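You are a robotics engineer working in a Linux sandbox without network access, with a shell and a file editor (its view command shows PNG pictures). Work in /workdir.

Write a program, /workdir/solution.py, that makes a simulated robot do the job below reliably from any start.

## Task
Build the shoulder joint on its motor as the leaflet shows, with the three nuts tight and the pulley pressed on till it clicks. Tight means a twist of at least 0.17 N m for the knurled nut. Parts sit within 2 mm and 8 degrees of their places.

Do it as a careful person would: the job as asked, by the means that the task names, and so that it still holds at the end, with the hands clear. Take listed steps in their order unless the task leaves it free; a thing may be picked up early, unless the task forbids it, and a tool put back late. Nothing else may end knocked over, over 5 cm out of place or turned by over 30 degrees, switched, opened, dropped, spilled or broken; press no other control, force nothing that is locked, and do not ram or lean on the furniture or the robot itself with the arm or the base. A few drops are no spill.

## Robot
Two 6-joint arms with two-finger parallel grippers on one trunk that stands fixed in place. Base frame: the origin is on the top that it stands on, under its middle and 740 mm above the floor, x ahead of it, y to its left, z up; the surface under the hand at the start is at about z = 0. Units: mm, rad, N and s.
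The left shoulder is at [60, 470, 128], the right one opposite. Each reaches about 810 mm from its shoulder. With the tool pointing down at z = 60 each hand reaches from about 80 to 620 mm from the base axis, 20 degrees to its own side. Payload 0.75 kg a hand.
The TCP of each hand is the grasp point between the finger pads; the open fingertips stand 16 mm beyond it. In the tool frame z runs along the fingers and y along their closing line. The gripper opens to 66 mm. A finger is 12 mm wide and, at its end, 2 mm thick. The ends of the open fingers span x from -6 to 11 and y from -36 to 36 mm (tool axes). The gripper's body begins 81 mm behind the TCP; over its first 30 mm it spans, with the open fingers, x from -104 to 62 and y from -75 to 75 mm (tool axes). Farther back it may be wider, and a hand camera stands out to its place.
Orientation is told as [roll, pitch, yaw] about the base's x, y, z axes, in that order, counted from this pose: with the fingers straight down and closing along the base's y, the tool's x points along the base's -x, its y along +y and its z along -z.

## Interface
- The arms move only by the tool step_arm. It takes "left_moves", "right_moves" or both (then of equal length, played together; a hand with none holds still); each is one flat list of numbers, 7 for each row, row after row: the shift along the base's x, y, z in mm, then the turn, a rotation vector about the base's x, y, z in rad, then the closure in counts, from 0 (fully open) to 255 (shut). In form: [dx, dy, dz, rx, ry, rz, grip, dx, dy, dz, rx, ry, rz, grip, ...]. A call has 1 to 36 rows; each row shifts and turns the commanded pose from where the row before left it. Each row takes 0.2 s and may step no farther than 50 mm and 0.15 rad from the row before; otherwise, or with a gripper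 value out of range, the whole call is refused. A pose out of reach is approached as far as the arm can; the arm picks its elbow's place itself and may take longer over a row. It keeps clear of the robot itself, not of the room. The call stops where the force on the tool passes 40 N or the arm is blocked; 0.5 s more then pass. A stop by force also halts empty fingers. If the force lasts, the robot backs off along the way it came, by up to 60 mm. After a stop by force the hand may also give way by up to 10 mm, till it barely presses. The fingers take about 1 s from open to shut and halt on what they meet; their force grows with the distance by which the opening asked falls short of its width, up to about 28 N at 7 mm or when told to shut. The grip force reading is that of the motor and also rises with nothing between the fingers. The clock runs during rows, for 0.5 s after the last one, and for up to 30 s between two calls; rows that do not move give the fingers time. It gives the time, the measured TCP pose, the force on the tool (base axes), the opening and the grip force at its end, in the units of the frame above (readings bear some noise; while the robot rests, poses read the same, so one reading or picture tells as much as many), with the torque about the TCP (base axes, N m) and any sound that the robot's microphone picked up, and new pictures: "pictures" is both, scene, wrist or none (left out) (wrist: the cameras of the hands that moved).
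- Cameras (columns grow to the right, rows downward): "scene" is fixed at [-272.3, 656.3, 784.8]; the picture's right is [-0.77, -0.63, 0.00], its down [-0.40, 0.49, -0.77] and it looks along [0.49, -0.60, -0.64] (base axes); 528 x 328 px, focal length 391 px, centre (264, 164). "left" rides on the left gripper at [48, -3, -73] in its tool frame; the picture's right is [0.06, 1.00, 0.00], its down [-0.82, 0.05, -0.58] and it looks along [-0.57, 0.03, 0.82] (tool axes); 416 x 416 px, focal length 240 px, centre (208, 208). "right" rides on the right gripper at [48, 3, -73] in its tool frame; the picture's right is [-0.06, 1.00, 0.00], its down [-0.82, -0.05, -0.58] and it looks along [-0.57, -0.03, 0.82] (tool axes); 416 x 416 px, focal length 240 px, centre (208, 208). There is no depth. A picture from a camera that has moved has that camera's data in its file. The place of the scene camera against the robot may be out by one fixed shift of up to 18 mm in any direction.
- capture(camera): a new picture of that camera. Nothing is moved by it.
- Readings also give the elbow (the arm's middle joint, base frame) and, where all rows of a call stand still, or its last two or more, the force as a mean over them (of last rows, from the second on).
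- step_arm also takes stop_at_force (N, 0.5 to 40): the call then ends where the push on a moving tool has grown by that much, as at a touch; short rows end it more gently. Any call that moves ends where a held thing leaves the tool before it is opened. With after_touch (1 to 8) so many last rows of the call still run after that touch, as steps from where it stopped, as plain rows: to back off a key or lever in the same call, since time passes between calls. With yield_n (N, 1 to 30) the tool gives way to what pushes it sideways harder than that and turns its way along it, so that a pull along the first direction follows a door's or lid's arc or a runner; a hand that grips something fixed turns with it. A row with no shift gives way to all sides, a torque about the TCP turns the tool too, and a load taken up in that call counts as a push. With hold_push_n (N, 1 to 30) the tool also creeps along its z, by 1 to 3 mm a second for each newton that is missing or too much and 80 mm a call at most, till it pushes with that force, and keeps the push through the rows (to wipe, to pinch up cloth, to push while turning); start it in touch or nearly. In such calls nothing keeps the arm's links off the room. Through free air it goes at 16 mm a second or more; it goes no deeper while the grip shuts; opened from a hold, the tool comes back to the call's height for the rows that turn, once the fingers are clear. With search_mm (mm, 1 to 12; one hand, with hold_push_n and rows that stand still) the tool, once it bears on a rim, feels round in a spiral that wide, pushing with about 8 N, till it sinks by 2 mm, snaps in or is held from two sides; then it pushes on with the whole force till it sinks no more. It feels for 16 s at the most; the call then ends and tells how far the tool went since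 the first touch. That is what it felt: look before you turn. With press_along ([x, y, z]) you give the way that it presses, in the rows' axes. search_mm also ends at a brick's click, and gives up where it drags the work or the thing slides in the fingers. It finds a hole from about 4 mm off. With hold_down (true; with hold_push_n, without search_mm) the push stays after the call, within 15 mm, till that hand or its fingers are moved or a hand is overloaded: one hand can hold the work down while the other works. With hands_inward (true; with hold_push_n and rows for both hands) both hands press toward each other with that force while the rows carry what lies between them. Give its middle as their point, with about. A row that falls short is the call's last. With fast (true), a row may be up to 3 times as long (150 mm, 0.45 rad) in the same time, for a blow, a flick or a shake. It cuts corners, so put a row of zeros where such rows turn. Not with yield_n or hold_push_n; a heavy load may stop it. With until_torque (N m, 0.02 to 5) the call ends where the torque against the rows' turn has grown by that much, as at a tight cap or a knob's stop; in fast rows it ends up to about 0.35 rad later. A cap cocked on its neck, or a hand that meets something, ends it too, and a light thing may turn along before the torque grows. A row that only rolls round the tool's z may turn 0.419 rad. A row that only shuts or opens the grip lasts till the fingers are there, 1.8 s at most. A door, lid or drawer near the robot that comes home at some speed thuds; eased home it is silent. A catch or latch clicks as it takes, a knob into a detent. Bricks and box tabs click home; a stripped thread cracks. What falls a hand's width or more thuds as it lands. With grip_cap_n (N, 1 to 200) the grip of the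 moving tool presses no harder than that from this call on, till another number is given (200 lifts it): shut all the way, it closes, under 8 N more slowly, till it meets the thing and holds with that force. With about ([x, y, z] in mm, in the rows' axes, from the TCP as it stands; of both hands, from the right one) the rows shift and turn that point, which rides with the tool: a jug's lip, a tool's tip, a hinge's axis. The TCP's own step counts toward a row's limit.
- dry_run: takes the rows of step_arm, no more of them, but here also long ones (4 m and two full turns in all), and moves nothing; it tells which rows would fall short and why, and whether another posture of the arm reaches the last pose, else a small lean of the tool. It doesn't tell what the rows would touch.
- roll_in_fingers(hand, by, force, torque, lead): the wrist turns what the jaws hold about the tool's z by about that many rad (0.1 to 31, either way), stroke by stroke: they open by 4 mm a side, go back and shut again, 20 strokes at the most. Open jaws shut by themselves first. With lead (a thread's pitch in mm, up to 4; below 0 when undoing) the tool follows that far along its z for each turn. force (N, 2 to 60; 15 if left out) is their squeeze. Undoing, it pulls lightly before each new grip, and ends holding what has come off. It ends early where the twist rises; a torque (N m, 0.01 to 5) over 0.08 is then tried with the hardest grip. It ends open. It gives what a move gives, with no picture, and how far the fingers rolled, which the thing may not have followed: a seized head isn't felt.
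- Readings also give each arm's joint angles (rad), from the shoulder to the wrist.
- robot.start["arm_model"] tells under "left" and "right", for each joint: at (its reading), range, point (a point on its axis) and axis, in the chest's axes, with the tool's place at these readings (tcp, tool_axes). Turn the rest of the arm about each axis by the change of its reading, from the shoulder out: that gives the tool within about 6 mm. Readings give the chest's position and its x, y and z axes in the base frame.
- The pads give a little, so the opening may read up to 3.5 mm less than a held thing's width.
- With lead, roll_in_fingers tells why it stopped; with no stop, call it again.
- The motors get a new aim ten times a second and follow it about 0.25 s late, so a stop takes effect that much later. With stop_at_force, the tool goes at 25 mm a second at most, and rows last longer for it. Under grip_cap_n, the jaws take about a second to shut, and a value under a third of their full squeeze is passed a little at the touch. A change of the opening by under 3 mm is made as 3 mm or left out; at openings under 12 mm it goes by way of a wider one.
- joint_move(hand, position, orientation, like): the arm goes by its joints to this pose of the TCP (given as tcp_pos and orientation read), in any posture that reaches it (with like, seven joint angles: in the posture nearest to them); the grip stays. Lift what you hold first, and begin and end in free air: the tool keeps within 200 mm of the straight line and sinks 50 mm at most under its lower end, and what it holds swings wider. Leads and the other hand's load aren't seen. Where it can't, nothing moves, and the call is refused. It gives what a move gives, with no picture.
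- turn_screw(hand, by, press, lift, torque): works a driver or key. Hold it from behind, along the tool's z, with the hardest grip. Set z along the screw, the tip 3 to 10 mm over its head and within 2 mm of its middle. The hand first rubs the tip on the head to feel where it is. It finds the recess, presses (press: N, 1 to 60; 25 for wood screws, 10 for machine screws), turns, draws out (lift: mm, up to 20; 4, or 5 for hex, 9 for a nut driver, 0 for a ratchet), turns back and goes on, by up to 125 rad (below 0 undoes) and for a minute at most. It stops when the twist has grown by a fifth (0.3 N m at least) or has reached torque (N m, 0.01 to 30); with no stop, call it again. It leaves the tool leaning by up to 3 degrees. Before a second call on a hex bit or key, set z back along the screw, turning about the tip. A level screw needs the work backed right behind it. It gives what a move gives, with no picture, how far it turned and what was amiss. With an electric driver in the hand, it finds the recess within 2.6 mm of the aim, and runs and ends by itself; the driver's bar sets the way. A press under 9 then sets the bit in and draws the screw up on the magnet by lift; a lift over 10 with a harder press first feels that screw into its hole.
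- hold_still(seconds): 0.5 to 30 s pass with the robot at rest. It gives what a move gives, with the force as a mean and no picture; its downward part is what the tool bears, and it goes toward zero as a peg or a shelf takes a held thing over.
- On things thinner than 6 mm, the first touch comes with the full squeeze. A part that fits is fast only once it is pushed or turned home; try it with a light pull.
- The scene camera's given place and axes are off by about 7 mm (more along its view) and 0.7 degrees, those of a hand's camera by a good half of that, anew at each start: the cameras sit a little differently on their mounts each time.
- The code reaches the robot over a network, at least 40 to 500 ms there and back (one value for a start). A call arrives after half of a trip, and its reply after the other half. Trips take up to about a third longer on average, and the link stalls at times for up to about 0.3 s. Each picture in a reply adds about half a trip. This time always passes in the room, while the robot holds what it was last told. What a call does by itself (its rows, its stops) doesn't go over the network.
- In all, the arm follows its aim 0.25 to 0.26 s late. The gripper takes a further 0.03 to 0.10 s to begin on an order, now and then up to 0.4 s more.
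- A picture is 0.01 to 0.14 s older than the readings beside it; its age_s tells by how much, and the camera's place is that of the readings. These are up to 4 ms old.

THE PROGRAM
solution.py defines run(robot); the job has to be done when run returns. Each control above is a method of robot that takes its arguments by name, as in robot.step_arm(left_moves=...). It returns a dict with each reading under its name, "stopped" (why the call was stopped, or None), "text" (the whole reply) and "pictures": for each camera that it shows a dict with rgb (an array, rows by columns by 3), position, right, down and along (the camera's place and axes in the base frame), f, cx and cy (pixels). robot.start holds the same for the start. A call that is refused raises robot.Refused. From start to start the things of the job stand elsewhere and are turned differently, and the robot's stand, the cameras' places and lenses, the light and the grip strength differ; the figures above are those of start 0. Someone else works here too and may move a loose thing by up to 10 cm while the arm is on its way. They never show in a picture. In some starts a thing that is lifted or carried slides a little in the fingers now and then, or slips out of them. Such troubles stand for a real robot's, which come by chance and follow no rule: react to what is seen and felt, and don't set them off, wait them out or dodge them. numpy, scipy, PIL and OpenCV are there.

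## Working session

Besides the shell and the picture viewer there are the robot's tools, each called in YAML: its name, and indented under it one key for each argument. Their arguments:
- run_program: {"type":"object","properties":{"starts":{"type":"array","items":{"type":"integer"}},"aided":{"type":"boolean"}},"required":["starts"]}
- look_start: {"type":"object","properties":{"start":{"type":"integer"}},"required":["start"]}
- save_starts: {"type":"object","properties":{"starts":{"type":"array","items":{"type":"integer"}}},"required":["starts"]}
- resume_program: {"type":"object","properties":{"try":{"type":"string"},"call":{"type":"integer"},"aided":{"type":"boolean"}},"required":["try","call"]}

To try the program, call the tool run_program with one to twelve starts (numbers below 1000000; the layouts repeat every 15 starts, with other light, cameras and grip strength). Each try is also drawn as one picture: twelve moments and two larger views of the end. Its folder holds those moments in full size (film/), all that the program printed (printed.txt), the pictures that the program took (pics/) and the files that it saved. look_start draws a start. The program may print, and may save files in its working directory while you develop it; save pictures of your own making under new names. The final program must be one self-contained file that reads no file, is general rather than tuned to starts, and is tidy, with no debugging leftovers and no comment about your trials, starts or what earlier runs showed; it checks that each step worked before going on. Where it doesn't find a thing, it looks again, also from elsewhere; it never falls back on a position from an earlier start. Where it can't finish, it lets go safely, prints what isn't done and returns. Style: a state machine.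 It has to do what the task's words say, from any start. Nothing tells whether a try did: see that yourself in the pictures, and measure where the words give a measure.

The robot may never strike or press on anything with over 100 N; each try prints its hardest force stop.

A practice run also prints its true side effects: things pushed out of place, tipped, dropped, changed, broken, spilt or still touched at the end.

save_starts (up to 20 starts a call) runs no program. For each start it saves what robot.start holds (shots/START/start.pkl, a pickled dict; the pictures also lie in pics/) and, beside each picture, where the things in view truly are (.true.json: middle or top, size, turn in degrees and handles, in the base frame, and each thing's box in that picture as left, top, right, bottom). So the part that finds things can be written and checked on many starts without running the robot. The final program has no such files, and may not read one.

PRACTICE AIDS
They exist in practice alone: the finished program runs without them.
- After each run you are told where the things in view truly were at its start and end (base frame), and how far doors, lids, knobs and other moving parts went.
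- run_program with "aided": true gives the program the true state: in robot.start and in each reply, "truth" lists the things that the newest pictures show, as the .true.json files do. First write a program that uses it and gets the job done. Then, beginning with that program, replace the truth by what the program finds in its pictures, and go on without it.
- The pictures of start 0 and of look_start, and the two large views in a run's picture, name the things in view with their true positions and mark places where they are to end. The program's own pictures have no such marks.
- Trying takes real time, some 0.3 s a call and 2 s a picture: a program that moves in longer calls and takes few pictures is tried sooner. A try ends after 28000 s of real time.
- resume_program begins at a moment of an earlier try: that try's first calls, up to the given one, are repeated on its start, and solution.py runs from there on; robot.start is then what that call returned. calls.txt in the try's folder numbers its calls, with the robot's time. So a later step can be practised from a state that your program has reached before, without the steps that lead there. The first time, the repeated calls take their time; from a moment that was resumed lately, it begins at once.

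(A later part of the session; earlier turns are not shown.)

```bash
cd /workdir/dev; cat src/10_geom.py src/30_models.py src/70_plan.py
```

```text
"""Builds the cycloidal shoulder joint on its motor, guided by the two wrist cameras."""
import re

import cv2
import numpy as np
from scipy.spatial.transform import Rotation

PI = np.pi
norm = np.linalg.norm


class Trouble(Exception):
    """A step did not have the effect it should have; remedy is the state that can put it right, if one is known."""

    def __init__(self, what, remedy=None):
        super().__init__(what)
        self.remedy = remedy


# ---------------------------------------------------------------- geometry (mm, rad; poses are 4 x 4)

DOWN = np.diag([-1., 1., -1.])


def rot(v):
    return cv2.Rodrigues(np.array(v, float))[0]


def rotvec(R):
    return Rotation.from_matrix(R).as_rotvec()


def frame(at=(0, 0, 0), R=None):
    T = np.eye(4)
    T[:3, 3] = at
    if R is not None:
        T[:3, :3] = R
    return T


def inv(T):
    return frame(-T[:3, :3].T @ T[:3, 3], T[:3, :3].T)


def app(T, P):
    return np.asarray(P, float) @ T[:3, :3].T + T[:3, 3]


def bump(x):
    return frame(x[:3], rot(x[3:]))


def diff(T):
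    return np.r_[T[:3, 3], rotvec(T[:3, :3])]


def upright(at, yaw=0.):
    return frame(at, rot([0, 0, yaw]))


def hanging(at, heading, pitch=0.):
    """Pose of a tool with its fingers down and its camera looking along the heading."""
    return frame(at, rot([0, 0, heading]) @ rot([0, pitch, 0]) @ DOWN)


def raised(T, dz):
    return frame((0, 0, dz)) @ T


def yaw_of(T):
    return np.arctan2(-T[0, 1], T[1, 1])


def tilt_of(T):
    return np.arccos(min(1., abs(T[2, 2])))


def bearing(v):
    return np.arctan2(v[1], v[0])


def polar(r, angle, z=0.):
    return np.array([r * np.cos(angle), r * np.sin(angle), z])


def wrap(angle, period=2 * PI):
    return (angle + period / 2) % period - period / 2


def gap_xy(a, b):
    return norm(a[:2, 3] - b[:2, 3])


def least_squares(residual, x, rounds=6):
    for _ in range(rounds):
        r = residual(x)
        A = np.array([residual(x + 1e-5 * e) - r for e in np.eye(len(x))]).T / 1e-5
        x = x - np.linalg.lstsq(A, r, rcond=None)[0]
    return x


# ---------------------------------------------------------------- the things

PLATE = 43.6
PINS = [polar(35, k * PI / 3) for k in range(6)]
STUDS = [polar(58, k * 2 * PI / 3) for k in range(3)]


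def motor_shape():
    """Origin in the middle of the plate's top; the triangle and the shaft's flat face -y."""
    shape = Shape().ring(67.52, -.29)
    mark = [(0, -46.3, .37), (-5.85, -61.9, .37), (5.85, -61.9, .37)]
    for k in range(3):
        shape.line(mark[k], mark[k - 1], 16)
    for x, y, _ in PINS:
        shape.post(2.9, 0, 20.8, x, y).ring(2.9, 0, x, y).ring(1.75, 21.92, x, y)
    for x, y, _ in STUDS:
        shape.post(2.9, 0, 40.4, x, y).ring(2.9, 0, x, y).ring(2., 41.35, x, y)
    return shape.solid(4.5, 0, 26)


def finger_corners(gap, side, height):
    """The cross-section of a finger, so high above its tip, in the tool frame."""
    inner, outer = side * (gap / 2 + .1 * height), side * (gap / 2 + 1.55 + .457 * height)
    far, near, z = -1.08 - .36 * height, 8.88 + .192 * height, 16 - height
    return np.array([[far, inner, z], [near, inner, z], [near, outer, z], [far, outer, z]])


def finger_shape(gap):
    shape = Shape()
    for side in (-1, 1):
        tip = finger_corners(gap, side, 0)
        shape.line(tip[0], tip[1], 20)
        shape.line(tip[0], finger_corners(gap, side, 42)[0], 50)
        shape.line(tip[2], finger_corners(gap, side, 27)[2], 40)
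    return shape


def rim_points(corners, n):
    return np.vstack([np.linspace(a, b, n, endpoint=False) for a, b in zip(corners, np.roll(corners, -1, 0))])


def tool_points(gap):
    """Points on the outside of the fingers, the hand camera and the gripper's body."""
    fingers = [rim_points(finger_corners(gap, side, h), 5) for side in (-1, 1) for h in (*range(0, 44, 3), 55, 70)]
    camera = [(x, y, -64) for x in (38, 50, 62) for y in (-14, 0, 14)]
    body = [rim_points([(far, -30, z), (far, 30, z), (-35, 82, z), (35, 82, z), (62, 30, z), (62, -30, z), (35, -82, z), (-35, -82, z)], 4)
            for far, z in ((-70, -81), (-110, -108), (-125, -140))]
    return np.vstack(fingers + [camera] + body)


def pole_shape():
    """The post of the head camera, which stands between the arms and leans back."""
    shape = Shape().solid(50, 0, 60).solid(42, 60, 105)
    for z in range(105, 400, 25):
        shape.solid(24, z, z + 25, -.31 * (z - 68))
    return shape


def tube_shape(r, height, bore):
    return Shape().post(r, 0, height).ring(r, 0).ring(r, height).ring(bore, height)


def nut_shape():
    return Shape().post(12.2, 5.4, 14).ring(12.2, 5.4).ring(12.2, 14).ring(3.2, 14).solid(6, 0, 5.4)


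def pulley_shape():
    return Shape().ring(19.85, 0).ring(19.8, 14.3).solid(19.85, 0, 1).solid(17.8, 0, 14.3).solid(19.8, 12.8, 14.3)


def cam_shape(throw):
    """Origin on the bore's axis; the bore's flat and the white mark face -y."""
    flat = np.arccos(2.9 / 4.2)
    shape = Shape().post(9.47, 0, 8.5, throw).ring(9.47, 0, throw).ring(9.47, 8.5, throw)
    shape.ring(4.2, 8.5, start=flat - PI / 2, end=1.5 * PI - flat)
    for side in (-1, 1):
        shape.line((side * 3, -2.9, 8.5), (side * 1.4, -2.9, 8.5), 2)
        shape.line((side * 1.1, -3.6, 8.7), (side * 1.1, -8.7, 8.7), 10)
    return shape


def disc_shape(holes):
    """A valley faces +x; the first of the five holes lies at the given angle."""
    t = np.arange(220) * 2 * PI / 220
    along = 1j * (35 * np.exp(1j * t) - 15 * np.exp(6j * t))
    rim = 35 * np.exp(1j * t) - 2.5 * np.exp(6j * t) + 6.76j * along / abs(along)
    shape = Shape().curve(np.c_[rim.real, rim.imag, 9 + 0 * t], np.c_[along.real, along.imag, 0 * t])
    for k in range(5):
        shape.ring(5.2, 9, *polar(18.05, holes + k * 2 * PI / 5)[:2])
        shape.solid(9, 0, 9, *polar(20.5, (2 * k + 1) * PI / 5)[:2])
    return shape.ring(9.6, 9).solid(25, 0, 9)


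def hub_pins():
    """One of the five pins under the hub's flange lies on +x."""
    shape = Shape().solid(22.9, 20, 24)
    for k in range(5):
        shape.post(2.55, .5, 20, *polar(18, k * 2 * PI / 5)[:2])
    return shape


def hub_shape():
    shape = Shape().post(22.9, 20, 24).ring(22.9, 20).ring(22.9, 24)
    shape.post(10.9, 24, 44).ring(10.9, 24).ring(10.9, 44).solid(10, 44, 45)
    return shape.post(5.87, 45, 53).ring(5.87, 45).ring(5.87, 53).solid(4.87, 53, 54)


def cover_shape():
    """One of the three arms lies on +x."""
    shape = Shape().post(17.9, 5, 17).ring(17.9, 17).ring(17.9, 5).ring(11.3, 17).solid(29.8, 0, 5)
    arm = Shape().ring(3.4, 5, 58).solid(8.9, 0, 5, 58)
    for z in (0, 5):
        arm.ring(8.9, z, 58, 0, -1.3, 1.3).ring(29.8, z, start=.55, end=2 * PI / 3 - .55)
        arm.line((26, 14.07, z), (58, 8.9, z), 25).line((26, -14.07, z), (58, -8.9, z), 25)
    for x in range(32, 56, 5):
        arm.solid(8.8 + (58 - x) * .16, 0, 5, x)
    for k in range(3):
        shape.add(arm, upright((0, 0, 0), k * 2 * PI / 3))
    return shape


class Kind:
    """A kind of part. Its origin is the lowest point of its axis."""

    def __init__(self, name, hand, shape, hues, level, rings, paint, width, bite, rest=0., period=0., throw=0., grips=None):
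        self.name, self.hand, self.shape = name, hand, shape
        self.hues = hues                    # range of its hue in degrees, or None if it is grey
        self.level, self.rings = level, rings   # height and radii of the circles by which it is spotted
        self.paint = paint                  # radii between which its colour shows at that height
        self.width, self.bite = width, bite     # where it is gripped: its width, and the fingertips' height
        self.rest = rest                    # its height where it lies ready
        self.period = period                # the turn after which it is the same again; 0 if it is round
        self.middle = np.array([throw, 0, 0])
        self.grips = grips                  # (heading, x, y) of its good grips, if not all are good
        self.height = max(solid[4] for solid in shape.solids)


ORANGE, BLUE = (11, 34), (190, 250)
LOBE_GRIPS = [(side * PI / 2, -2.2, 0) for side in (-1, 1)]
ORANGE_CAM = Kind('orange cam', 'left', cam_shape(2.5), ORANGE, 8.5, [9.5], (6, 8.5), 19, 2.5, period=2 * PI, throw=2.5)
BLUE_CAM = Kind('blue cam', 'left', cam_shape(-2.5), BLUE, 8.5, [9.5], (6, 8.5), 19, 2.5, period=2 * PI, throw=-2.5)
ROLLER = Kind('roller', 'left', tube_shape(6.4, 21, 3.25), (30, 65), 21, [6.4, 3.25], (4, 5.7), 13, 8, rest=8)
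SLEEVE = Kind('sleeve', 'left', tube_shape(6.95, 29, 3.3), None, 29, [6.95, 3.3], (4, 6), 14, 15, rest=8)
WASHER = Kind('washer', 'left', tube_shape(13.6, 2.5, 4.4), None, 2.5, [13.6, 4.4], (6, 12), 27, -2.5, rest=16)
NUT = Kind('nut', 'left', nut_shape(), None, 14, [12.2, 3.2], (5, 11), 25, 4)
ORANGE_DISC = Kind('orange disc', 'right', disc_shape(0), ORANGE, 9, [9.6], (11, 13), 57, 3.5, period=2 * PI / 5, grips=LOBE_GRIPS)
BLUE_DISC = Kind('blue disc', 'right', disc_shape(PI / 5), BLUE, 9, [9.6], (11, 13), 57, 3.5, period=2 * PI / 5, grips=LOBE_GRIPS)
HUB = Kind('hub', 'right', hub_shape(), None, 24, [22.9], (13, 21), 22, 28, period=2 * PI / 5)
COVER = Kind('cover', 'right', cover_shape(), (-15, 12), 17, [17.9, 11.3], (12.5, 16), 36, 8, period=2 * PI / 3)
PULLEY = Kind('pulley', 'right', pulley_shape(), (90, 170), 14.3, [19.8], (0, 17), 40, 3)
KINDS = [ORANGE_CAM, BLUE_CAM, ROLLER, SLEEVE, WASHER, NUT, ORANGE_DISC, BLUE_DISC, HUB, COVER, PULLEY]


class Step:
    """A part, its seat on the motor, and how it gets there.

    Its origin first meets something at the height entry, so far aside from the seat's axis.
    It then has to sink to each of the depths in turn, and is let go at the last."""

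    def __init__(self, kind, seat, entry, depths, aside=(0, 0), turn=0., lean=0., low_side=0., stir=2.2, twist=0., rounds=7):
        self.kind, self.seat = kind, upright(seat, turn)
        self.entry = np.array([seat[0] + aside[0], seat[1] + aside[1], entry], float)
        self.goals = [np.array([*(seat if k else self.entry)[:2], z], float) for k, z in enumerate(depths)]
        self.lean, self.low_side = lean, low_side   # it starts tilted by so much, low in that direction
        self.stir, self.twist = stir, twist         # where it sticks, it is stirred and twisted by so much,
        self.rounds = rounds                        # for so many rounds at the most


STEPS = [Step(ORANGE_CAM, (0, 0, 0), 26, (23.3, 18.3, 1), (0, -.6), twist=.04)]
STEPS += [Step(ROLLER, pin, 22, (19.3, 4)) for pin in PINS]
STEPS += [Step(ORANGE_DISC, (2.5, 0, 0), 23.5, (22.3, 16.8, 6.3, 5.5), (-1.3, .75), lean=.1, low_side=-PI / 6, stir=2.4, rounds=9),
          Step(WASHER, (0, 0, 9), 26, (23.3, 18.3, 15)),
          Step(BLUE_CAM, (0, 0, 12), 26, (23.3, 18.3, 13), (0, -.6), twist=.04),
          Step(BLUE_DISC, (-2.5, 0, 12), 23.5, (22.3, 16.8, 15), (1.3, -.75), turn=PI, lean=.1, low_side=5 * PI / 6, stir=2.4, rounds=9),
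          Step(HUB, (0, 0, 3), 21, (18.3, 6.3, 4), (-2, 0), twist=.03)]
STEPS += [Step(SLEEVE, stud, 41.4, (38.7, 26, 6)) for stud in STUDS]
STEPS += [Step(COVER, (0, 0, 29), 48, (44.5, 38.7, 30), twist=.015)]
STEPS += [Step(NUT, stud + (0, 0, 33), 41.4, (39.8,), stir=1.8, rounds=2) for stud in STUDS]
STEPS += [Step(PULLEY, (0, 0, 48), 57, (55.5,), rounds=3)]


# ---------------------------------------------------------------- choosing grips and ways

PAD_MIDDLE = 3.9


def in_hand(kind, heading, x, y, lean):
    """The part's pose in the tool frame, for a grip round (x, y) with the tool so turned and leaning."""
    tool = hanging((x, y, kind.bite + 6 * abs(lean)), heading, lean) @ frame((-PAD_MIDDLE, 0, -16))
    return inv(tool)


def twins(kind, pose, step=PI / 18):
    """All the poses in which a part is the same as in this one."""
    return [pose @ upright((0, 0, 0), turn) for turn in np.arange(0, 2 * PI - .01, kind.period or step)]


def awkwardness(arm, T, gap, obstacles):
    """How much speaks against a pose of the tool; 100 or more rules it out."""
    roll = abs(wrap(yaw_of(T) - arm.heading(T[:3, 3])))
    if roll > 2.6 or arm.spare(raised(T, 15)) < 0:
        return np.inf
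    points = app(T, tool_points(gap))
    room = obstacles.distance(points)
    pole = pole_shape().distance(points)
    leaflet = (points[:, 0] - .55 * points[:, 2]).max() - 300
    wrist = app(T, arm.wrist)
    cost = 4 * roll ** 2 + 4 * max(0, 5 - room) ** 2 + .1 * max(0, 30 - pole) ** 2 + .01 * max(0, leaflet) ** 2
    cost += .02 * max(0, 25 - arm.spare(raised(T, 45))) ** 2
    if norm((wrist - arm.shoulder)[:2]) < 200:
        arm.joints(raised(T, 8))
        cost += 100 * (arm.elbow[1] < WALL) + 4 * roll ** 2
    return cost


def sweep(arm, at):
    """The least and the greatest roll that the hand can take over a point, clear of the pole."""
    pole, points = pole_shape(), tool_points(45)
    blocked = [roll for roll in np.arange(-24, 25) / 10 if pole.distance(app(hanging(at, arm.heading(at) + roll), points)) < 15]
    return max([-2.5] + [roll for roll in blocked if roll < 0]) + .1, min([2.5] + [roll for roll in blocked if roll > 0]) - .1


def route(arm, goal, height):
    """Poses that lead to the goal at no less than this height, well clear of the pole."""
    start = arm.pose
    if gap_xy(start, goal) < 25 and abs(wrap(yaw_of(start) - yaw_of(goal))) < .3:
        return [goal]
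    poses = [raised(T, max(0, height - T[2, 3])) for T in (start, goal)]
    pole, points = pole_shape(), tool_points(66)[::2]
    ends = min(pole.distance(app(T, points)) for T in poses)
    if min(pole.distance(app(T, points)) for T in arm.between(*poses, False)) < min(25, ends - 3):
        at = np.array([200, .3 * arm.shoulder[1], max(T[2, 3] for T in poses)])
        poses.insert(1, hanging(at, arm.heading(at)))
    return poses + [goal]
```

```bash
cd /workdir/dev; cat src/40_arm.py src/50_calib.py src/60_find.py
```

```text
# ---------------------------------------------------------------- an arm

JOINTS = [0, 1, 3, 4, 5, 6]
FINE = [1, 3, 4, 5]
TRIM = np.array([[8, 15, 15, 6, 6, 6], [3, 6, 5, 2, 2, 3]]) / 1000
STIFFNESS = np.array([220, 220, 220, 15, 15, 10])     # N m for each rad that a joint lags behind its aim
REACH = 603.
WALL = -515.    # the right elbow has to stay on this side of the wall


class Arm:
    """Moves one tool to true poses: corrects the joints' zero errors and leads their friction."""

    def __init__(self, robot, hand):
        self.robot, self.hand = robot, hand
        start = robot.start
        model, chest = start['arm_model'][hand], np.round(start['chest position'])
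        self.q0 = np.array(model['at'])[JOINTS]
        self.pivots = np.array(model['point'])[JOINTS] + chest
        self.axes = np.array([a / norm(a) for a in np.array(model['axis'])[JOINTS]])
        self.tool0 = frame(model['tcp'] + chest, Rotation.from_matrix(np.transpose(model['tool_axes'])).as_matrix())
        self.shoulder = self.pivots[1]
        self.wrist = app(inv(self.tool0), self.pivots[4])
        self.zero = np.zeros(6)
        self.trim = np.zeros((2, 6))
        self.counts = self.clicks = 0
        self.queue = []
        self.take(start)
        shot = start['pictures'][hand]
        axes = Rotation.from_matrix(np.transpose([shot['right'], shot['down'], shot['along']])).as_matrix()
        self.mount = self.given_mount = inv(self.reading) @ frame(shot['position'], axes)
        self.aim, self.astray = self.reading, True
        self.motor, self.stock = None, []

    def chain(self, q):
        """The tool's pose at these joint angles, and its Jacobian."""
        T, pivots, axes = np.eye(4), [], []
        for pivot, axis, angle in zip(self.pivots, self.axes, q - self.q0):
            pivots.append(app(T, pivot))
            axes.append(T[:3, :3] @ axis)
            R = rot(axis * angle)
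            T = T @ frame(pivot - R @ pivot, R)
        T, self.elbow = T @ self.tool0, pivots[2]
        return T, np.vstack([np.cross(axes, T[:3, 3] - pivots).T, np.transpose(axes)])

    def solve(self, T, q):
        for _ in range(40):
            now, jacobian = self.chain(q)
            step = np.linalg.solve(jacobian, np.r_[T[:3, 3] - now[:3, 3], rotvec(T[:3, :3] @ now[:3, :3].T)])
            q = q + step * min(1, .25 / (abs(step).max() + 1e-12))
            if abs(step).max() < 1e-4:
                return q
        raise Trouble('a pose is out of reach')

    def take(self, reply):
        def value(name):
            return np.array(reply[f'{self.hand}_{name}'], float)
        self.reply = reply
        self.reading = frame(value('tcp_pos'), Rotation.from_euler('xyz', value('orientation')).as_matrix() @ DOWN)
        self.q = value('joint angles')[JOINTS]
        if self.q[2] > .3:
            self.q = self.solve(self.reading, self.q)
        self.gap = float(value('finger_gap'))
        self.twist = float(value('ft_torque')[2])
        self.clicks += bool(re.search('heard.*(click|snap)', reply.get('text', '')))

    @property
    def pose(self):
        return self.chain(self.q + self.zero)[0]

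    @property
    def roll(self):
        return wrap(yaw_of(self.pose) - self.heading(self.pose[:3, 3]))

    def spare(self, T):
        """How much farther than to pose T the arm could stretch."""
        return REACH - norm(app(T, self.wrist) - self.shoulder)

    def heading(self, at):
        return bearing(np.asarray(at)[:2] - self.shoulder[:2])

    def joints(self, T, q=None):
        """The joint readings at which the tool truly has pose T."""
        if q is None:
            heading = self.heading(T[:3, 3])
            q = np.array([heading * self.axes[0, 2], 0, 1.6, 0, 1.5, wrap(heading - yaw_of(T)) * self.axes[0, 2]])
        return self.solve(T, q + self.zero) - self.zero

    def passable(self, T, q):
        """Joint readings for pose T, leaning the tool where it is too far or the elbow would meet the wall."""
        axis = polar(.01 if self.spare(T) > 100 else -.01, self.heading(T[:3, 3]) + PI / 2)
        for k in range(60):
            leaning = frame(T[:3, 3], rot(k * axis) @ T[:3, :3])
            if self.spare(leaning) > 0:
                q = self.joints(leaning, q)
                if self.elbow[1] > WALL:
                    return q
        raise Trouble('a pose is out of reach')

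    def lead(self, q, way):
        """The aim that takes each joint to q going the given way (1 or -1), or that leaves it there (0)."""
        reach = norm((app(self.chain(q)[0], self.wrist) - self.shoulder)[:2])
        sag = np.array([0, 6.7 - .057 * reach, -10, 0, 0, 0]) / 1000 + self.trim[0]
        friction = np.array([4.5, .7 + .026 * reach, 8.5, 2.7, 3, 4]) / 1000 + self.trim[1]
        return self.chain(q + sag + way * friction)[0]

    def learn(self, goal, way):
        """Corrects the sag and friction by how far the joints fell short in free air."""
        short = .15 * abs(way) * np.clip(goal - self.q, -.006, .006)
        self.trim = np.clip(self.trim + [short, .4 * short * way], -TRIM, TRIM)

    def between(self, A, B, ease):
        """Poses from A to B, swinging round the shoulder and slowing down towards the end."""
        def split(T):
            v, heading = T[:3, 3] - self.shoulder, self.heading(T[:3, 3])
            lean = rotvec(rot([0, 0, -yaw_of(T)]) @ T[:3, :3] @ DOWN)
            return np.r_[heading, norm(v[:2]), v[2], wrap(yaw_of(T) - heading), lean]
        a, b = split(A), split(B)
        d = b - a
        length = max(norm([d[0] * max(a[1], b[1]), d[1], d[2]]), 280 * norm(np.r_[d[0] + d[3], d[4:]]), 280 * abs(d[3]), 1e-6)
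        marks, step = [0.], 1.5 if ease else 20.
        while marks[-1] + 1.3 * step < length:
            marks.append(marks[-1] + step)
            step = min(2.2 * step, 30., max(8., .7 * (length - marks[-1])))
        for mark in marks[::-1]:
            c = b - d * mark / length
            yield frame(self.shoulder + polar(c[1], c[0], c[2]), rot([0, 0, c[0] + c[3]]) @ rot(c[4:]) @ DOWN)

    def play(self, rows, look=False, more=False):
        """Runs rows of six numbers and keeps track of the commanded pose; with more, they wait for the next rows."""
        for row in rows:
            self.aim = frame(self.aim[:3, 3] + row[:3], rot(row[3:]) @ self.aim[:3, :3])
            self.queue.append([*map(float, row), self.counts])
        rows, self.queue = ([], self.queue) if more else (self.queue, [])
        while rows:
            batch, rows = rows[:36], rows[36:]
            options = {'pictures': 'wrist'} if look and not rows else {}
            self.take(self.robot.step_arm(**{self.hand + '_moves': sum(batch, [])}, **options))
            if self.reply['stopped'] or 'out of reach' in self.reply['text']:
                self.aim, self.astray = self.reading, True
                raise Trouble(f"the {self.hand} arm stopped short ({self.reply['stopped'] or 'out of reach'})")

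    def send(self, aims, **options):
        """Commands these poses in turn; shifts are whole tenths of a millimetre, as the robot takes them."""
        rows, at, R = [], self.aim[:3, 3], self.aim[:3, :3]
        for aim in aims:
            turn, R = rotvec(aim[:3, :3] @ R.T), aim[:3, :3]
            n = int(max(norm(aim[:3, 3] - at) / 49, norm(turn) / .145)) + 1
            for left in range(n, 0, -1):
                shift = np.round((aim[:3, 3] - at) / left, 1)
                rows.append(np.r_[shift, turn / n])
                at = at + shift
        self.play(rows, **options)

    def jump(self, T):
        """Goes by the joints to a pose in free air; after that the commanded pose is known again."""
        at, angles = T[:3, 3].round(1), Rotation.from_matrix(T[:3, :3] @ DOWN).as_euler('xyz').round(3)
        like = np.insert(self.joints(T), 2, 0.).tolist()
        self.take(self.robot.joint_move(hand=self.hand, position=at.tolist(), orientation=angles.tolist(), like=like))
        self.aim, self.queue = frame(at, Rotation.from_euler('xyz', angles).as_matrix() @ DOWN), []
        if norm(self.reading[:3, 3] - at) > 25:
            self.aim = self.reading
            raise Trouble(f'the {self.hand} arm did not get to its place')
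        self.astray = False

    def bend(self):
        """Draws the tool in towards the shoulder if the elbow is nearly straight."""
        if self.q[2] < .8:
            self.play([np.r_[polar(-20, self.heading(self.reading[:3, 3])), 0, 0, 0]] * 4)

    def plan(self, poses):
        """The aims for a way through these poses, the joints at its end and the way each last moved."""
        q, last, aims, way = self.q, self.pose, [], np.zeros(6)
        for k, pose in enumerate(poses):
            for T in self.between(last, pose, k == len(poses) - 1):
                new = self.passable(T, q)
                moving = abs(new - q) > 4e-4
                way, q = np.where(moving, np.sign(new - q), way), np.where(moving, new, q)
                aims.append(self.lead(q, way))
            last = pose
        return aims, q, way

    def reaches(self, *poses):
        try:
            aims = self.plan(poses)[0]
        except Trouble:
            return False
        rows, last = [], self.aim
        for aim in aims[::-(len(aims) // 12 + 1)][::-1]:
            rows += [*(aim[:3, 3] - last[:3, 3]), *rotvec(aim[:3, :3] @ last[:3, :3].T), self.counts]
            last = aim
        return 'short' not in self.robot.dry_run(**{self.hand + '_moves': [float(v) for v in rows]})['text']

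    def move(self, *poses, look=False, free=True, **options):
        """Goes through the poses; in free air it learns the friction from where it ends."""
        aims, q, way = self.plan(poses)
        self.send(aims + aims[-1:], look=look, **options)
        if free:
            self.learn(q, way)

    def nudge(self, offsets, **options):
        """Moves single joints by these offsets from where they are, while friction holds the others.

        The shoulder's lift is led one way throughout, so that a press lasts while the wrist moves to and fro."""
        aims, last, way = [], np.zeros(6), np.zeros(6)
        for offset in offsets:
            way = np.where(offset == last, way, np.sign(offset - last))
            way[1] = np.sign(offset[1])
            aims.append(self.lead(self.q + offset, way))
            last = offset
        self.send(aims + aims[-1:], **options)

    def relax(self):
        """Begins the next move by no longer pressing on whatever the tool touches."""
        self.nudge([np.zeros(6)], more=True)

    def roll_by(self, angle, **options):
        """Turns the last joint alone, counter-clockwise from above."""
        n = int(abs(angle) / .4) + 1
        self.play([np.r_[0, 0, 0, -self.aim[:3, 2] * angle / n]] * n + [np.zeros(6)], **options)

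    def push(self, force, point, **options):
        """Presses a point of the tool straight down with about this force."""
        now, jacobian = self.chain(self.q + self.zero)
        lever = jacobian[2] + np.cross(jacobian[3:].T, now[:3, :3] @ point)[:, 2]
        offset = -force * lever / 1000 / STIFFNESS * (abs(lever) > 2)
        self.nudge([offset * share for share in (.25, .5, .7, .85, 1, 1)], **options)

    def miss(self, pose, point=(0, 0, 16)):
        return app(pose, point) - app(self.pose, point)

    def fine_steps(self, point):
        """Joint steps that shift a point of the tool by 1 mm along x, y and z and turn it about z.

        They use only the shoulder's lift and the wrist, which have the least friction."""
        now, jacobian = self.chain(self.q + self.zero)
        shift = jacobian[:3] + np.cross(jacobian[3:].T, now[:3, :3] @ point).T
        steps = np.zeros((6, 4))
        steps[FINE] = np.linalg.inv(np.vstack([shift, jacobian[5]])[:, FINE])
        return steps

    def settle(self, pose, point, within, turn=1.):
        """Brings a point of the tool to its place, and the tool's turn with it."""
        for patience in np.linspace(1, 1.7, 8):
            miss = np.r_[self.miss(pose, point), rotvec(pose[:3, :3] @ self.pose[:3, :3].T)[2]]
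            if max(norm(miss[:2]) / within, abs(miss[2]) / .9, abs(miss[3]) / turn) < patience:
                break
            step = self.fine_steps(point) @ (miss * [1, 1, abs(miss[2]) > .7, abs(miss[3]) > .6 * turn])
            step *= abs(step) > [1, 4e-4, 1, 2e-3 * within, 2e-3 * within, .5 * turn]
            goal = self.q + step
            self.nudge([step])
            self.learn(goal, np.sign(step))

    def grip(self, gap, **options):
        self.counts = float(np.clip((66.5 - gap) / .26, 0, 255))
        self.send([self.aim] * 2, **options)

    def picture(self, masked=True):
        if self.hand not in self.reply.get('pictures', {}):
            self.send([self.aim], look=True)
        tool = self.pose
        picture = Picture(self.reply['pictures'][self.hand], tool @ self.mount)
        for side in (-1, 1) * masked:
            picture.hide(app(tool, np.vstack([finger_corners(self.gap, side, h) for h in (0, 74)])))
        return picture

    def viewpoint(self, at, distance, roll=0., pitch=0., row=-35.):
        """The tool pose whose camera has this point so far away, so many pixels below its middle."""
        T = hanging((0, 0, 0), self.heading(at) + roll, pitch)
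        ray = np.array([0, row / 240, 1])
        return frame(at - app(T @ self.mount, ray / norm(ray) * distance)) @ T


# ---------------------------------------------------------------- calibration on the fingers and the motor

def find_mount(arm):
    """Finds where the camera sits from the outline of the fingers at several openings."""
    poses, weights = [], []
    for gap in (16, 40, 66):
        arm.grip(gap, look=True)
        picture, shape = arm.picture(masked=False), finger_shape(arm.gap)
        fits = []
        for depth in (-5, 0, 5):
            T = picture.slide(shape, frame(picture.pose[:3, 2] * depth) @ arm.pose, 30)
            fits.append(picture.fit(shape, T, (6, 6, 6, .004, .004, .004), arm.pose, (6, 4, 3, 2, 1.5, 1, 1)))
        fit = max(fits, key=lambda f: f.score)
        if fit.score > .4:
            poses.append(inv(fit.pose) @ picture.pose)
            weights.append(fit.firmness)
    return list(zip(poses, weights))


def find_motor(picture, shape, near):
    """Looks for the motor's rim round a point, then fits its pins, studs and triangle."""
    plan = Plan(picture, PLATE, near, 260, 2.)
    score = np.max([plan.roundness(r) for r in (62, 64.7, 67.5, 70.3, 73)], 0)
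    best, spread = Fit(None), (20, 20, 20, .08, .08, 1)
    for _, at in plan.peaks(score, .2, 30)[:2]:
        fits = [picture.fit(shape, upright(at, yaw), spread, reaches=(5, 4, 3, 2, 1.5, 1)) for yaw in np.arange(15) * 2 * PI / 45]
        T = max(fits, key=lambda f: f.score).pose
        fits = [picture.fit(shape, T @ upright((0, 0, 0), k * PI / 3), spread) for k in range(6)]
        best = max(fits + [best], key=lambda f: f.score)
    return best


def root(firmness, floor):
    """Square root of an information matrix, trusted no further than floor."""
    spread = np.linalg.inv(firmness + 1e-9 * np.eye(6)) + np.diag(np.square(floor))
    return np.linalg.inv(np.linalg.cholesky(spread))


def adjust(arm, mounts, views):
    """Solves for the joints' zero errors, the camera's mount and the motor's pose."""
    mounts = [(T, root(firmness, [.15] * 3 + [.004] * 3)) for T, firmness in mounts]
    views = [(q, seen, root(firmness, [.2] * 3 + [.001] * 3)) for q, seen, firmness in views]
    first = arm.chain(views[0][0])[0] @ arm.mount @ views[0][1]
    spread = np.r_[.015, .015, .015, .05, .05, .05, 5, 5, 5, .008, .008, .008]

    def residual(x):
        mount, motor = arm.given_mount @ bump(x[6:12]), upright((x[12], x[13], PLATE), x[14])
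        parts = [x[:12] / spread] + [w @ diff(T @ inv(mount)) for T, w in mounts]
        parts += [w @ diff(inv(arm.chain(q + x[:6])[0] @ mount @ seen) @ motor) for q, seen, w in views]
        return np.concatenate(parts)
    x = least_squares(residual, np.r_[np.zeros(12), first[:2, 3], yaw_of(first)])
    arm.zero, arm.mount = x[:6], arm.given_mount @ bump(x[6:12])
    return upright((x[12], x[13], PLATE), x[14])


def calibrate(arm):
    """Measures the arm's errors, and where the motor is, from several views of the motor."""
    mounts = find_mount(arm)
    if not mounts:
        raise Trouble(f'the {arm.hand} camera does not show the fingers')
    arm.mount = mounts[-1][0]
    for x, y in ((190, 0), (190, 90), (190, -90), (270, 0)):
        near = np.array([x, y, PLATE])
        arm.move(arm.viewpoint(near, 260, row=-70), look=True)
        picture = arm.picture()
        fit = find_motor(picture, motor_shape(), near)
        if fit.score > .5:
            break
    else:
        raise Trouble('the motor was not found')
    views = [(arm.q, inv(picture.pose) @ fit.pose, fit.firmness)]
    arm.motor, shape = adjust(arm, mounts, views), motor_shape()
    for distance, roll, pitch in ((190, 0, 0), (180, 1.2, 0), (170, 0, -.3), (180, -1.2, 0), (175, 0, .15)):
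        view = arm.viewpoint(arm.motor[:3, 3], distance, roll, pitch, -55)
        if arm.spare(view) > 5:
            arm.move(view, look=True)
            picture = arm.picture()
            fit = picture.fit(shape, picture.slide(shape, arm.motor, 25), (8, 8, 8, .03, .03, .05), arm.motor)
            if fit.score > .45:
                views.append((arm.q, inv(picture.pose) @ fit.pose, fit.firmness))
                arm.motor = adjust(arm, mounts, views)
    if len(views) < 3:
        raise Trouble(f'the {arm.hand} camera got too few clear views of the motor')


# ---------------------------------------------------------------- finding loose parts

def coloured(kind, rgb, white, shaded=False):
    """Which of these colours a part of this kind can have."""
    hue, saturation, value = np.moveaxis(cv2.cvtColor((rgb / white).astype(np.float32), cv2.COLOR_RGB2HSV), -1, 0)
    if kind.hues is None:
        return (saturation < .25) & (shaded | ((value < .7) if kind is SLEEVE else (value > .5)))
    low, high = kind.hues
    return ((hue - low) % 360 < high - low) & (saturation > .3)


def painted_right(picture, kind, pose):
    """Whether the picture shows, on top of a part at this pose, a colour that its kind can have."""
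    points = app(pose, [kind.middle + polar(np.mean(kind.paint), k * PI / 12, kind.level) for k in range(24)])
    points = points[picture.shows(points)]
    return len(points) > 0 and coloured(kind, picture.sample(picture.project(points)[None]), picture.white, True).mean() > .25


def fit_standing(picture, kind, at):
    """Fits a part that stands with its middle near this point, however it is turned."""
    spread = (4, 4, .7, .003, .003, .5)
    turns = np.arange(0, kind.period, 4 / abs(kind.shape.points[:, :2]).max()) if kind.period and kind is not HUB else [0]
    fits = []
    for turn in turns:
        T = upright((at[0], at[1], kind.rest), turn) @ frame(-kind.middle)
        fits.append(picture.fit(kind.shape, T, spread, reaches=(3, 2, 1.5)))
    T = max(fits, key=lambda fit: fit.score).pose
    return picture.fit(kind.shape, T, spread, upright((*T[:2, 3], kind.rest), yaw_of(T)), (1.5, 1, .8))


def spot(picture, kind, near, half, least):
    """The parts of one kind that stand within half of a point, as far as this picture shows them."""
    plan = Plan(picture, kind.rest + kind.level, near, half + 30, .8)
    score = np.mean([plan.roundness(r) for r in kind.rings], 0) * coloured(kind, plan.colour(*kind.paint), picture.white)
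    fits = [fit_standing(picture, kind, at) for _, at in plan.peaks(score, least + .05, 12)[:8]]
    return [fit for fit in fits if fit.score > least]


class Sighting:
    def __init__(self, kind, fit, height):
        self.kind, self.pose, self.score, self.height = kind, fit.pose, fit.score, height
        self.at = app(fit.pose, kind.middle)


def take_stock(arm, picture, kinds, near, half, least=.6):
    """Adds the loose parts of these kinds that a picture shows to the arm's stock."""
    seen = [Sighting(kind, fit, kind.rest) for kind in kinds for fit in spot(picture, kind, near, half, least)]
    seen, arm.stock = sorted(seen + arm.stock, key=lambda item: -item.score), []
    for item in seen:
        if gap_xy(item.pose, arm.motor) > 72 and all(norm((item.at - other.at)[:2]) > 12 for other in arm.stock):
            arm.stock.append(item)


def pin_turn(picture, hub):
    """The hub's turn at which the picture shows its pins, and by how much that beats any other."""
    pins = hub_pins()
    fits = [picture.fit(pins, upright(hub[:3, 3], turn), (.05, .05, .05, .001, .001, .05), reaches=(1.5, 1, .8))
            for turn in np.arange(24) * HUB.period / 24]
    best = max(fits, key=lambda fit: fit.score)
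    rival = max(fit.score for fit in fits if abs(wrap(yaw_of(fit.pose) - yaw_of(best.pose), HUB.period)) > .17)
    return yaw_of(best.pose), best.score - rival
```

```bash
cd /workdir/dev; cat src/20_vision.py; cat x6.py; cat dr.py; cat p1.py; cat sm.py; cat st.py; cat ins.py; cat tr.sh
```

```text
# ---------------------------------------------------------------- fitting models to the edges in a picture

class Shape:
    """Edges of a thing in its own frame, and upright cylinders that hide what lies behind them."""

    def __init__(self):
        self.points = np.zeros((0, 3))
        self.along = np.zeros((0, 3))
        self.solids = []
        self.sides = []

    def curve(self, points, along):
        self.points = np.vstack([self.points, points])
        self.along = np.vstack([self.along, along / norm(along, axis=1)[:, None]])
        return self

    def ring(self, r, z, x=0., y=0., start=0., end=2 * PI):
        n = max(3, int((end - start) * round(r + .01) / .8))
        a = start + (np.arange(n) + .5) / n * (end - start)
        return self.curve(np.c_[x + r * np.cos(a), y + r * np.sin(a), z + 0 * a], np.c_[-np.sin(a), np.cos(a), 0 * a])

    def line(self, a, b, n):
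        a, b = np.array(a, float), np.array(b, float)
        return self.curve(a + np.linspace(.1, .9, n)[:, None] * (b - a), np.tile(b - a, (n, 1)))

    def solid(self, r, z0, z1, x=0., y=0.):
        self.solids.append((x, y, r, z0, z1))
        return self

    def post(self, r, z0, z1, x=0., y=0.):
        self.sides.append((x, y, r, z0, z1))
        return self.solid(r, z0, z1, x, y)

    def add(self, other, T, edges=True):
        def moved(cylinders):
            return [(*app(T, (x, y, 0))[:2], r, z0 + T[2, 3], z1 + T[2, 3]) for x, y, r, z0, z1 in cylinders]
        self.solids += moved(other.solids)
        if edges:
            self.sides += moved(other.sides)
            self.curve(app(T, other.points), other.along @ T[:3, :3].T)
        return self

    def hides(self, points, eye, grow=0.):
        if not self.solids:
            return np.zeros(len(points), bool)
        x, y, r, z0, z1 = np.array(self.solids).T
        d = eye - points
        ta = (z0 + .05 - grow - points[:, 2:]) / (d[:, 2:] + 1e-9)
        tb = (z1 - .05 + grow - points[:, 2:]) / (d[:, 2:] + 1e-9)
        lo, hi = np.maximum(np.minimum(ta, tb), 0), np.minimum(np.maximum(ta, tb), 1)
        ox, oy = points[:, :1] - x, points[:, 1:2] - y
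        t = np.clip(-(ox * d[:, :1] + oy * d[:, 1:2]) / ((d[:, :2] ** 2).sum(1)[:, None] + 1e-9), lo, hi)
        return ((lo < hi) & (np.hypot(ox + t * d[:, :1], oy + t * d[:, 1:2]) < r - .05 + grow)).any(1)

    def distance(self, points):
        """How near these points come to the cylinders; below 0 if one is inside."""
        x, y, r, z0, z1 = np.array(self.solids).T
        out = np.hypot(points[:, :1] - x, points[:, 1:2] - y) - r
        over = np.maximum(points[:, 2:] - z1, z0 - points[:, 2:])
        return np.maximum(out, over).min()

    def all_edges(self, eye):
        points, along = [self.points], [self.along]
        for x, y, r, z0, z1 in self.sides:
            d = np.hypot(eye[0] - x, eye[1] - y)
            if d > 1.3 * r:
                z = np.linspace(z0 + .5, z1 - .5, int(round(z1 - z0) * d / norm(eye) / .8) + 1)
                for side in (-1, 1):
                    a = np.arctan2(eye[1] - y, eye[0] - x) + side * np.arccos(r / d)
                    points.append(np.c_[x + r * np.cos(a) + 0 * z, y + r * np.sin(a) + 0 * z, z])
                    along.append(np.tile([0., 0., -side], (len(z), 1)))
        return np.vstack(points), np.vstack(along)


class Fit:
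    """A pose found in a picture: how well the edges agree (0 to 1) and how firmly they fix it."""

    def __init__(self, pose, score=0., count=0, firmness=None):
        self.pose, self.score, self.count, self.firmness = pose, score, count, firmness


class Picture:
    def __init__(self, shot, pose):
        self.pose = pose
        self.f = shot['f']
        self.centre = np.array([shot['cx'], shot['cy']]) - .5
        self.image = cv2.GaussianBlur(np.asarray(shot['rgb']).astype(np.float32), (0, 0), .5)
        grey = self.image.mean(2)
        self.noise = max(.35, 1.5 * np.median(abs(np.diff(grey, axis=1))))
        pale = (np.ptp(self.image, axis=2) < .25 * grey) & (grey > np.percentile(grey, 40))
        self.white = np.median(self.image[pale], axis=0) if pale.any() else np.full(3, grey.mean() + 1)
        self.hidden = np.zeros(grey.shape, np.uint8)
        self.in_front = []

    def project(self, points):
        q = app(inv(self.pose), points)
        return q[..., :2] / np.maximum(q[..., 2:], 1) * self.f + self.centre

    def sample(self, uv):
        uv = uv.astype(np.float32)
        return cv2.remap(self.image, uv[..., 0], uv[..., 1], cv2.INTER_LINEAR, borderMode=cv2.BORDER_REPLICATE)

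    def hide(self, points):
        hull = cv2.convexHull(np.round(self.project(points)).astype(np.int32))
        cv2.fillConvexPoly(self.hidden, hull, 1)
        cv2.polylines(self.hidden, [hull], True, 1, 6)

    def shows(self, points):
        uv = self.project(points)
        size = np.array(self.hidden.shape[::-1])
        ij = np.clip(np.round(uv), 0, size - 1).astype(int)
        ok = (uv > 3).all(1) & (uv < size - 4).all(1) & (self.hidden[ij[:, 1], ij[:, 0]] == 0)
        for shape, T in self.in_front:
            ok &= ~shape.hides(app(inv(T), points), app(inv(T), self.pose[:3, 3]), 1.)
        return ok

    def outline(self, shape, T):
        """The visible edge points of a shape, their pixels and their normals in the picture."""
        eye = app(inv(T), self.pose[:3, 3])
        points, along = shape.all_edges(eye)
        ok = self.shows(app(T, points))
        ok[ok] = ~shape.hides(points[ok], eye)
        points, along = points[ok], along[ok]
        uv = self.project(app(T, points))
        t = self.project(app(T, points + .01 * along)) - uv
        t /= norm(t, axis=1)[:, None] + 1e-12
        return points, uv, np.c_[t[:, 1], -t[:, 0]]

    def nearest_edges(self, uv, normal, reach):
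        """How far along each normal the likeliest edge lies, and how clear it is."""
        k = int(np.ceil(4.4 * reach)) + 3
        s = np.arange(-k, k + 1) * .5
        across = uv[:, None] + s[:, None] * normal[:, None]
        side = (normal[:, ::-1] * [-1, 1])[:, None]
        profile = (self.sample(across - side) + self.sample(across) + self.sample(across + side)) / 3
        slope = norm(profile[:, 2:] - profile[:, :-2], axis=2) / 1.73
        a, b, c = slope[:, :-2], slope[:, 1:-1], slope[:, 2:]
        peak = (b >= a) & (b > c)
        offset = np.where(peak, s[2:-2] + .25 * (a - c) / np.minimum(a - 2 * b + c, -1e-6), 0)
        clear = peak * b ** 2 / (b ** 2 + (5 * self.noise) ** 2)
        best = (clear * b ** .3 * np.exp(-.5 * (offset / reach) ** 2)).argmax(1)
        return offset[np.arange(len(uv)), best], clear[np.arange(len(uv)), best]

    def leverage(self, T, points, normal):
        """Pixels that each edge point moves along its normal for a small change of the pose."""
        seen = inv(self.pose) @ T
        q = app(seen, points)
        g = self.f * np.c_[normal / q[:, 2:], -(normal * q[:, :2]).sum(1) / q[:, 2] ** 2] @ seen[:3, :3]
        return np.c_[g, np.cross(points, g)]

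    def fit(self, shape, T, spread, prior=None, reaches=(3, 2, 1.5, 1, 1, .8)):
        """Refines pose T; spread tells how far each of its six parts may stray from the prior."""
        prior = T if prior is None else prior
        hold = np.diag(np.asarray(spread, float) ** -2)
        for reach in reaches:
            points, uv, normal = self.outline(shape, T)
            if len(points) < 12:
                return Fit(T)
            offset, clear = self.nearest_edges(uv, normal, reach)
            A = self.leverage(T, points, normal)
            strayed, x = diff(inv(prior) @ T), np.zeros(6)
            for _ in range(4):
                weight = clear / (1 + ((offset - A @ x) / (.5 * reach)) ** 2) ** 2
                firmness = A.T @ (A * weight[:, None])
                x = np.linalg.solve(firmness + hold, A.T @ (weight * offset) - hold @ strayed)
            T = T @ bump(x)
        return Fit(T, float((clear * np.exp(-((offset - A @ x) / .85) ** 2)).mean()), len(points), firmness)

    def slide(self, shape, T, reach):
        """Shifts pose T across the picture, by up to reach pixels, to where its outline matches best."""
        points, uv, normal = self.outline(shape, T)
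        if len(points) < 12:
            return T
        soft = cv2.GaussianBlur(self.image, (0, 0), .7)
        gx, gy = cv2.Sobel(soft, -1, 1, 0) / 8, cv2.Sobel(soft, -1, 0, 1) / 8
        votes = np.zeros((2 * reach + 1,) * 2, np.float32)
        sector = np.round(np.arctan2(normal[:, 1], normal[:, 0]) / (PI / 8)).astype(int) % 8
        for k in set(sector):
            c, s = float(np.cos(k * PI / 8)), float(np.sin(k * PI / 8))
            edge = np.maximum(norm(gx * c + gy * s, axis=2) - norm(gy * c - gx * s, axis=2), 0)
            edge = (edge / (edge + 4 * self.noise) * (self.hidden == 0)).astype(np.float32)
            edge = np.pad(cv2.GaussianBlur(edge, (0, 0), 1), reach)
            for u, v in np.round(uv[sector == k]).astype(int):
                votes += edge[v:v + 2 * reach + 1, u:u + 2 * reach + 1]
        v, u = np.unravel_index(votes.argmax(), votes.shape)
        depth = app(inv(self.pose) @ T, points)[:, 2].mean()
        return frame(self.pose[:3, :2] @ [u - reach, v - reach] * depth / self.f) @ T


class Plan:
    """A picture redrawn as seen from straight above, true to scale at one height."""

    def __init__(self, picture, z, middle, half, cell=1.):
        self.z, self.cell = z, cell
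        self.corner = np.array(middle[:2]) - half
        steps = np.arange(0, 2 * half, cell)
        x, y = np.meshgrid(self.corner[0] + steps, self.corner[1] + steps)
        points = np.dstack([x, y, z + 0 * x])
        self.image = picture.sample(picture.project(points))
        self.valid = picture.shows(points.reshape(-1, 3)).reshape(x.shape).astype(np.float32)
        gx, gy = cv2.Sobel(self.image, -1, 1, 0) / 8, cv2.Sobel(self.image, -1, 0, 1) / 8
        cos2, sin2 = (gx * gx - gy * gy).sum(2), (2 * gx * gy).sum(2)
        damp = self.valid / (np.hypot(cos2, sin2) + 3 * (2 * picture.noise) ** 2)
        self.cos2, self.sin2 = cos2 * damp, sin2 * damp

    def kernel(self, inner, outer):
        steps = np.arange(-int(outer / self.cell) - 1, int(outer / self.cell) + 2) * self.cell
        x, y = np.meshgrid(steps, steps)
        r = np.hypot(x, y)
        k = np.clip(np.minimum(r - inner, outer - r) / self.cell + .5, 0, 1)
        return k / k.sum(), np.arctan2(y, x)

    def roundness(self, r):
        """For each cell, how much of a circle of radius r round it is an edge."""
        k, angle = self.kernel(r - self.cell, r + self.cell)
        return cv2.filter2D(self.cos2, -1, k * np.cos(2 * angle)) + cv2.filter2D(self.sin2, -1, k * np.sin(2 * angle))

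    def colour(self, inner, outer):
        return cv2.filter2D(self.image, -1, self.kernel(inner, outer)[0])

    def peaks(self, score, least, apart):
        size = 2 * int(apart / self.cell) + 1
        rows, cols = np.nonzero((score >= cv2.dilate(score, np.ones((size, size)))) & (score > least))
        found = [(float(score[i, j]), np.r_[self.corner + np.array([j, i]) * self.cell, self.z]) for i, j in zip(rows, cols)]
        return sorted(found, key=lambda item: -item[0])
VAR = dict(pat='A', press=2, R=2.5, lean2=.5)
def pattern(self, strokes, miss, turn):
    v = VAR; step = self.step; R, P = v['R'], v['press']
    if v['pat'] == 'A':
        side = miss + polar(R, step.rock + strokes * PI)
        return [(side[0] * k, side[1] * k, -P * min(1, 1.75 * k), turn * k) for k in (.2, .4, .6, .8, 1, 1)]
    if v['pat'] == 'B':
        pts = [polar(R * min(1, .5 + .5 * j, (12 - j) / 3), step.rock + (-1) ** strokes * j * PI / 5) for j in range(13)]
    if v['pat'] == 'D':
        a = step.rock + (0, .9, -.9, 1.57, .45, -.45)[strokes % 6]
        pts = [polar(R * r, a) for r in (.5, 1, .7, .35, 0, -.35, -.7, -1, -.6, -.3, 0, .2)]
    return [(miss[0] + p[0], miss[1] + p[1], -P * min(1, .5 + .5 * j), turn) for j, p in enumerate(pts)]
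def sink(self, goal, rocking):
    step, strokes = self.step, 0
    for _ in range(30):
        miss = goal - self.where()
        if miss[2] > -.7 or strokes == (12 if VAR['pat'] == 'A' else 8) or not self.holding(): break
        turn = rotvec(self.tool_at(goal)[:3, :3] @ self.arm.pose[:3, :3].T)[2]
        if rocking: self.shift(pattern(self, strokes, miss, turn))
        else: self.shift([(miss[0], miss[1], max(miss[2] - .5, -5) * k, turn) for k in (.3, .7, 1)])
        sunk = (goal - self.where() - miss)[2]
        debug('rock' if rocking else 'sink', off=self.where() - goal, z=self.where()[2], Fz=self.arm.reply['right_ft_force'][2], tilt=np.degrees((inv(self.target) @ self.arm.pose @ self.held)[:2, 2]))
        strokes += rocking
        rocking = sunk < 1.2 or rocking
    return self.where()[2] < goal[2] + .7
def insert(self):
    arm, step = self.arm, self.step
    for k, goal in enumerate(step.goals[:3]):
        for _ in range(5 if k else 0):
            before = self.where()[2]
            if before < goal[2] + 6.7: break
            arm.move(self.tool_at((*goal[:2], max(before - 8, goal[2] + 3.7)), step.lean * VAR['lean2']), free=False)
            debug('down', off=self.where() - goal, z=self.where()[2])
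            if before - self.where()[2] < 1.5: break
        if not self.sink(goal, k > 0): debug('TROUBLE'); break
    arm.move(raised(arm.pose, 12), self.tool_at(step.entry + (0, 0, 10), step.lean), free=False)
    return self.trial
PLAN = [dict(pat=p, press=f, R=R, lean2=l) for p, f, R, l in (('A', 2, 2.5, .5), ('B', 2, 2.2, .5), ('D', 2, 2.2, .5), ('D', 3.5, 2.5, 1), ('B', 3.5, 2.5, 1), ('A', 3.5, 2.5, 1), ('D', 2, 2.2, 0))] * 3
def trial(self):
    if not PLAN: return None
    VAR.update(PLAN.pop(0)); debug('choose', kind='orange disc', cost=0, roll=VAR['press'], lean=VAR['lean2'], var=dict(VAR))
    return self.align
Job.sink, Job.insert, Job.trial = sink, insert, trial
def _restore(robot, blob, n, _r=restore):
    job, state = _r(robot, blob, n); return job, job.trial
restore = _restore
MAX_REAL = 1000
import sys,glob,pickle,zlib,base64,re
exec(open('lib.py').read()); exec(open('devhooks.py').read())
class R: start={};Refused=Exception
def load(run,n,state):
    D=pickle.load(open(sorted(glob.glob(f'/workdir/runs/{run}*'))[0]+'/log.pkl','rb'))
    job,_=restore(R,base64.b64encode(zlib.compress(D['states'][n,state])),0);return job,D
if __name__=='__main__':
  rows=[]
  for d in sorted(glob.glob('/workdir/runs/02[47]*')):
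    D=pickle.load(open(d+'/log.pkl','rb'));log={l['n']:l for l in D['log']};keys=list(D['states'])
    for a,b in zip(keys,keys[1:]):
        if a[1]=='plan_grip':
            job,_=restore(R,base64.b64encode(zlib.compress(D['states'][a])),0);arm=job.arm
            for n in range(a[0]+1,b[0]+1):
                m=np.reshape(log[n]['args'][arm.hand+'_moves'],(-1,7));T=arm.aim
                for r in m: T=frame(T[:3,3]+r[:3],rot(r[3:6])@T[:3,:3])
                t=log[n]['reply']['text'];s=re.search(r'short by ([\d.]+)',t)
                P=app(T,tool_points(30));dist=norm((T[:3,3]-arm.shoulder)[:2])
                room=norm((P-arm.shoulder)[:,:2],axis=1).min();pole=pole_shape().distance(P)
                if dist<170 or s: rows.append((d.split('/')[-1],job.kind.name,round(dist),round(wrap(yaw_of(T)-arm.heading(T[:3,3])),2),round(tilt_of(T),2),round(room),round(pole),s and float(s[1]),re.search(r'short: row [\d, ]+',t)[0][7:] if s else '',len(m)))
  seen=set()
  for r in sorted(rows,key=lambda r:r[5]):
    if r[1:6] not in seen: print(*r)
    seen.add(r[1:6])
import re
def sub(fn, a, b, n=1):
    s=open('src/'+fn).read(); assert s.count(a)>=1, (fn,a); assert n!=1 or s.count(a)==1,(fn,a,s.count(a)); open('src/'+fn,'w').write(s.replace(a,b))
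"""sm.py RUN : time per part and troubles"""
import sys,glob,re,collections
for d in sorted(glob.glob(f'/workdir/runs/{sys.argv[1]}*')):
    L=open(d+'/trace.txt').read().split('\n');print('==',d.split('/')[-1]);out=[];t0=0;n0=0
    for l in L:
        m=re.match(r'(\d+) TICK_OFF (.*) t=([\d.]+)',l)
        if m: out.append('%s %d/%d'%(m[2].replace('orange ','o').replace('blue ','b')[:5],float(m[3])-t0,int(m[1])-n0));t0=float(m[3]);n0=int(m[1])
    print(' | '.join(out))
    for l in L:
        if 'TROUBLE' in l or 'MOVED' in l or 'says' in l or ' INSPECT' in l: print('  ',l.strip()[:150])
"""st.py RUN : calls and robot time per state and kind"""
import sys,glob,re,collections
C=collections.defaultdict(lambda:[0,0.,0])
for d in sorted(glob.glob(f'/workdir/runs/{sys.argv[1]}*')):
    last=None
    for l in open(d+'/trace.txt'):
        m=re.match(r'(\d+) ([A-Z_]+) (.*) t=([\d.]+)',l)
        if m:
            n,t=int(m[1]),float(m[4])
            if last: 
                c=C[last[0]];c[0]+=n-last[1];c[1]+=t-last[2];c[2]+=1
            last=((m[2], m[3] if m[2] in ('INSERT',) else ''),n,t)
for k,c in sorted(C.items(),key=lambda kv:-kv[1][1]): print(k,'n',c[2],'calls/each %.1f'%(c[0]/c[2]),'t/each %.1f'%(c[1]/c[2]),'tot',int(c[1]))
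"""ins.py RUNS kind : compact insertion traces"""
import sys,glob,pickle,numpy as np
np.set_printoptions(precision=1,suppress=True,linewidth=200)
for f in sorted(glob.glob(f'/workdir/runs/{sys.argv[1]}*/log.pkl')):
    d=pickle.load(open(f,'rb'));kind=None;out=[]
    for n in d['notes']:
        t=n['tag']
        if t=='choose':
            kind=n['kind']
            if kind==sys.argv[2]: out.append('\n  %d cost %.0f roll %.1f lean %.2f %s'%(n['n'],n['cost'],n['roll'],n['lean'],n.get('var','')))
        if kind!=sys.argv[2]: continue
        if t=='hover': out.append('\n    %d H'%n['n'])
        if t in('sink','rock','down'): out.append('%s(%.1f,%.1f)%.1f'%(t[0],*n['off'][:2],n['z']))
        if t=='TROUBLE': out.append('TROUBLE')
        if t=='check': out.append('check %.2f %s'%(n['score'],n['d']*[1,1,1,57.3,57.3,57.3]))
    if out: print(f.split('/')[3],' '.join(out))
#!/bin/bash
# tr.sh RUN FROM TO
awk -v a=$2 -v b=$3 '$1+0>=a && $1+0<=b' ../runs/$1/trace.txt | grep -v "back twist\|RUN_DOWN\|CHOOSE\|NEXT_PART\|PLAN_GRIP" | sed -e 's/ paint=True//' -e 's/cnt=[0-9]* //' -e 's/-0\.00/0/g' | cut -c1-${4:-130} | awk '/ motor score/{if(m)print m0; m0=$0; m=$0; sub(/.*motor /,"",m); next} / check /{print $0 " | " m; m=""; next} {if(m)print m0; m=""; print}'
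```

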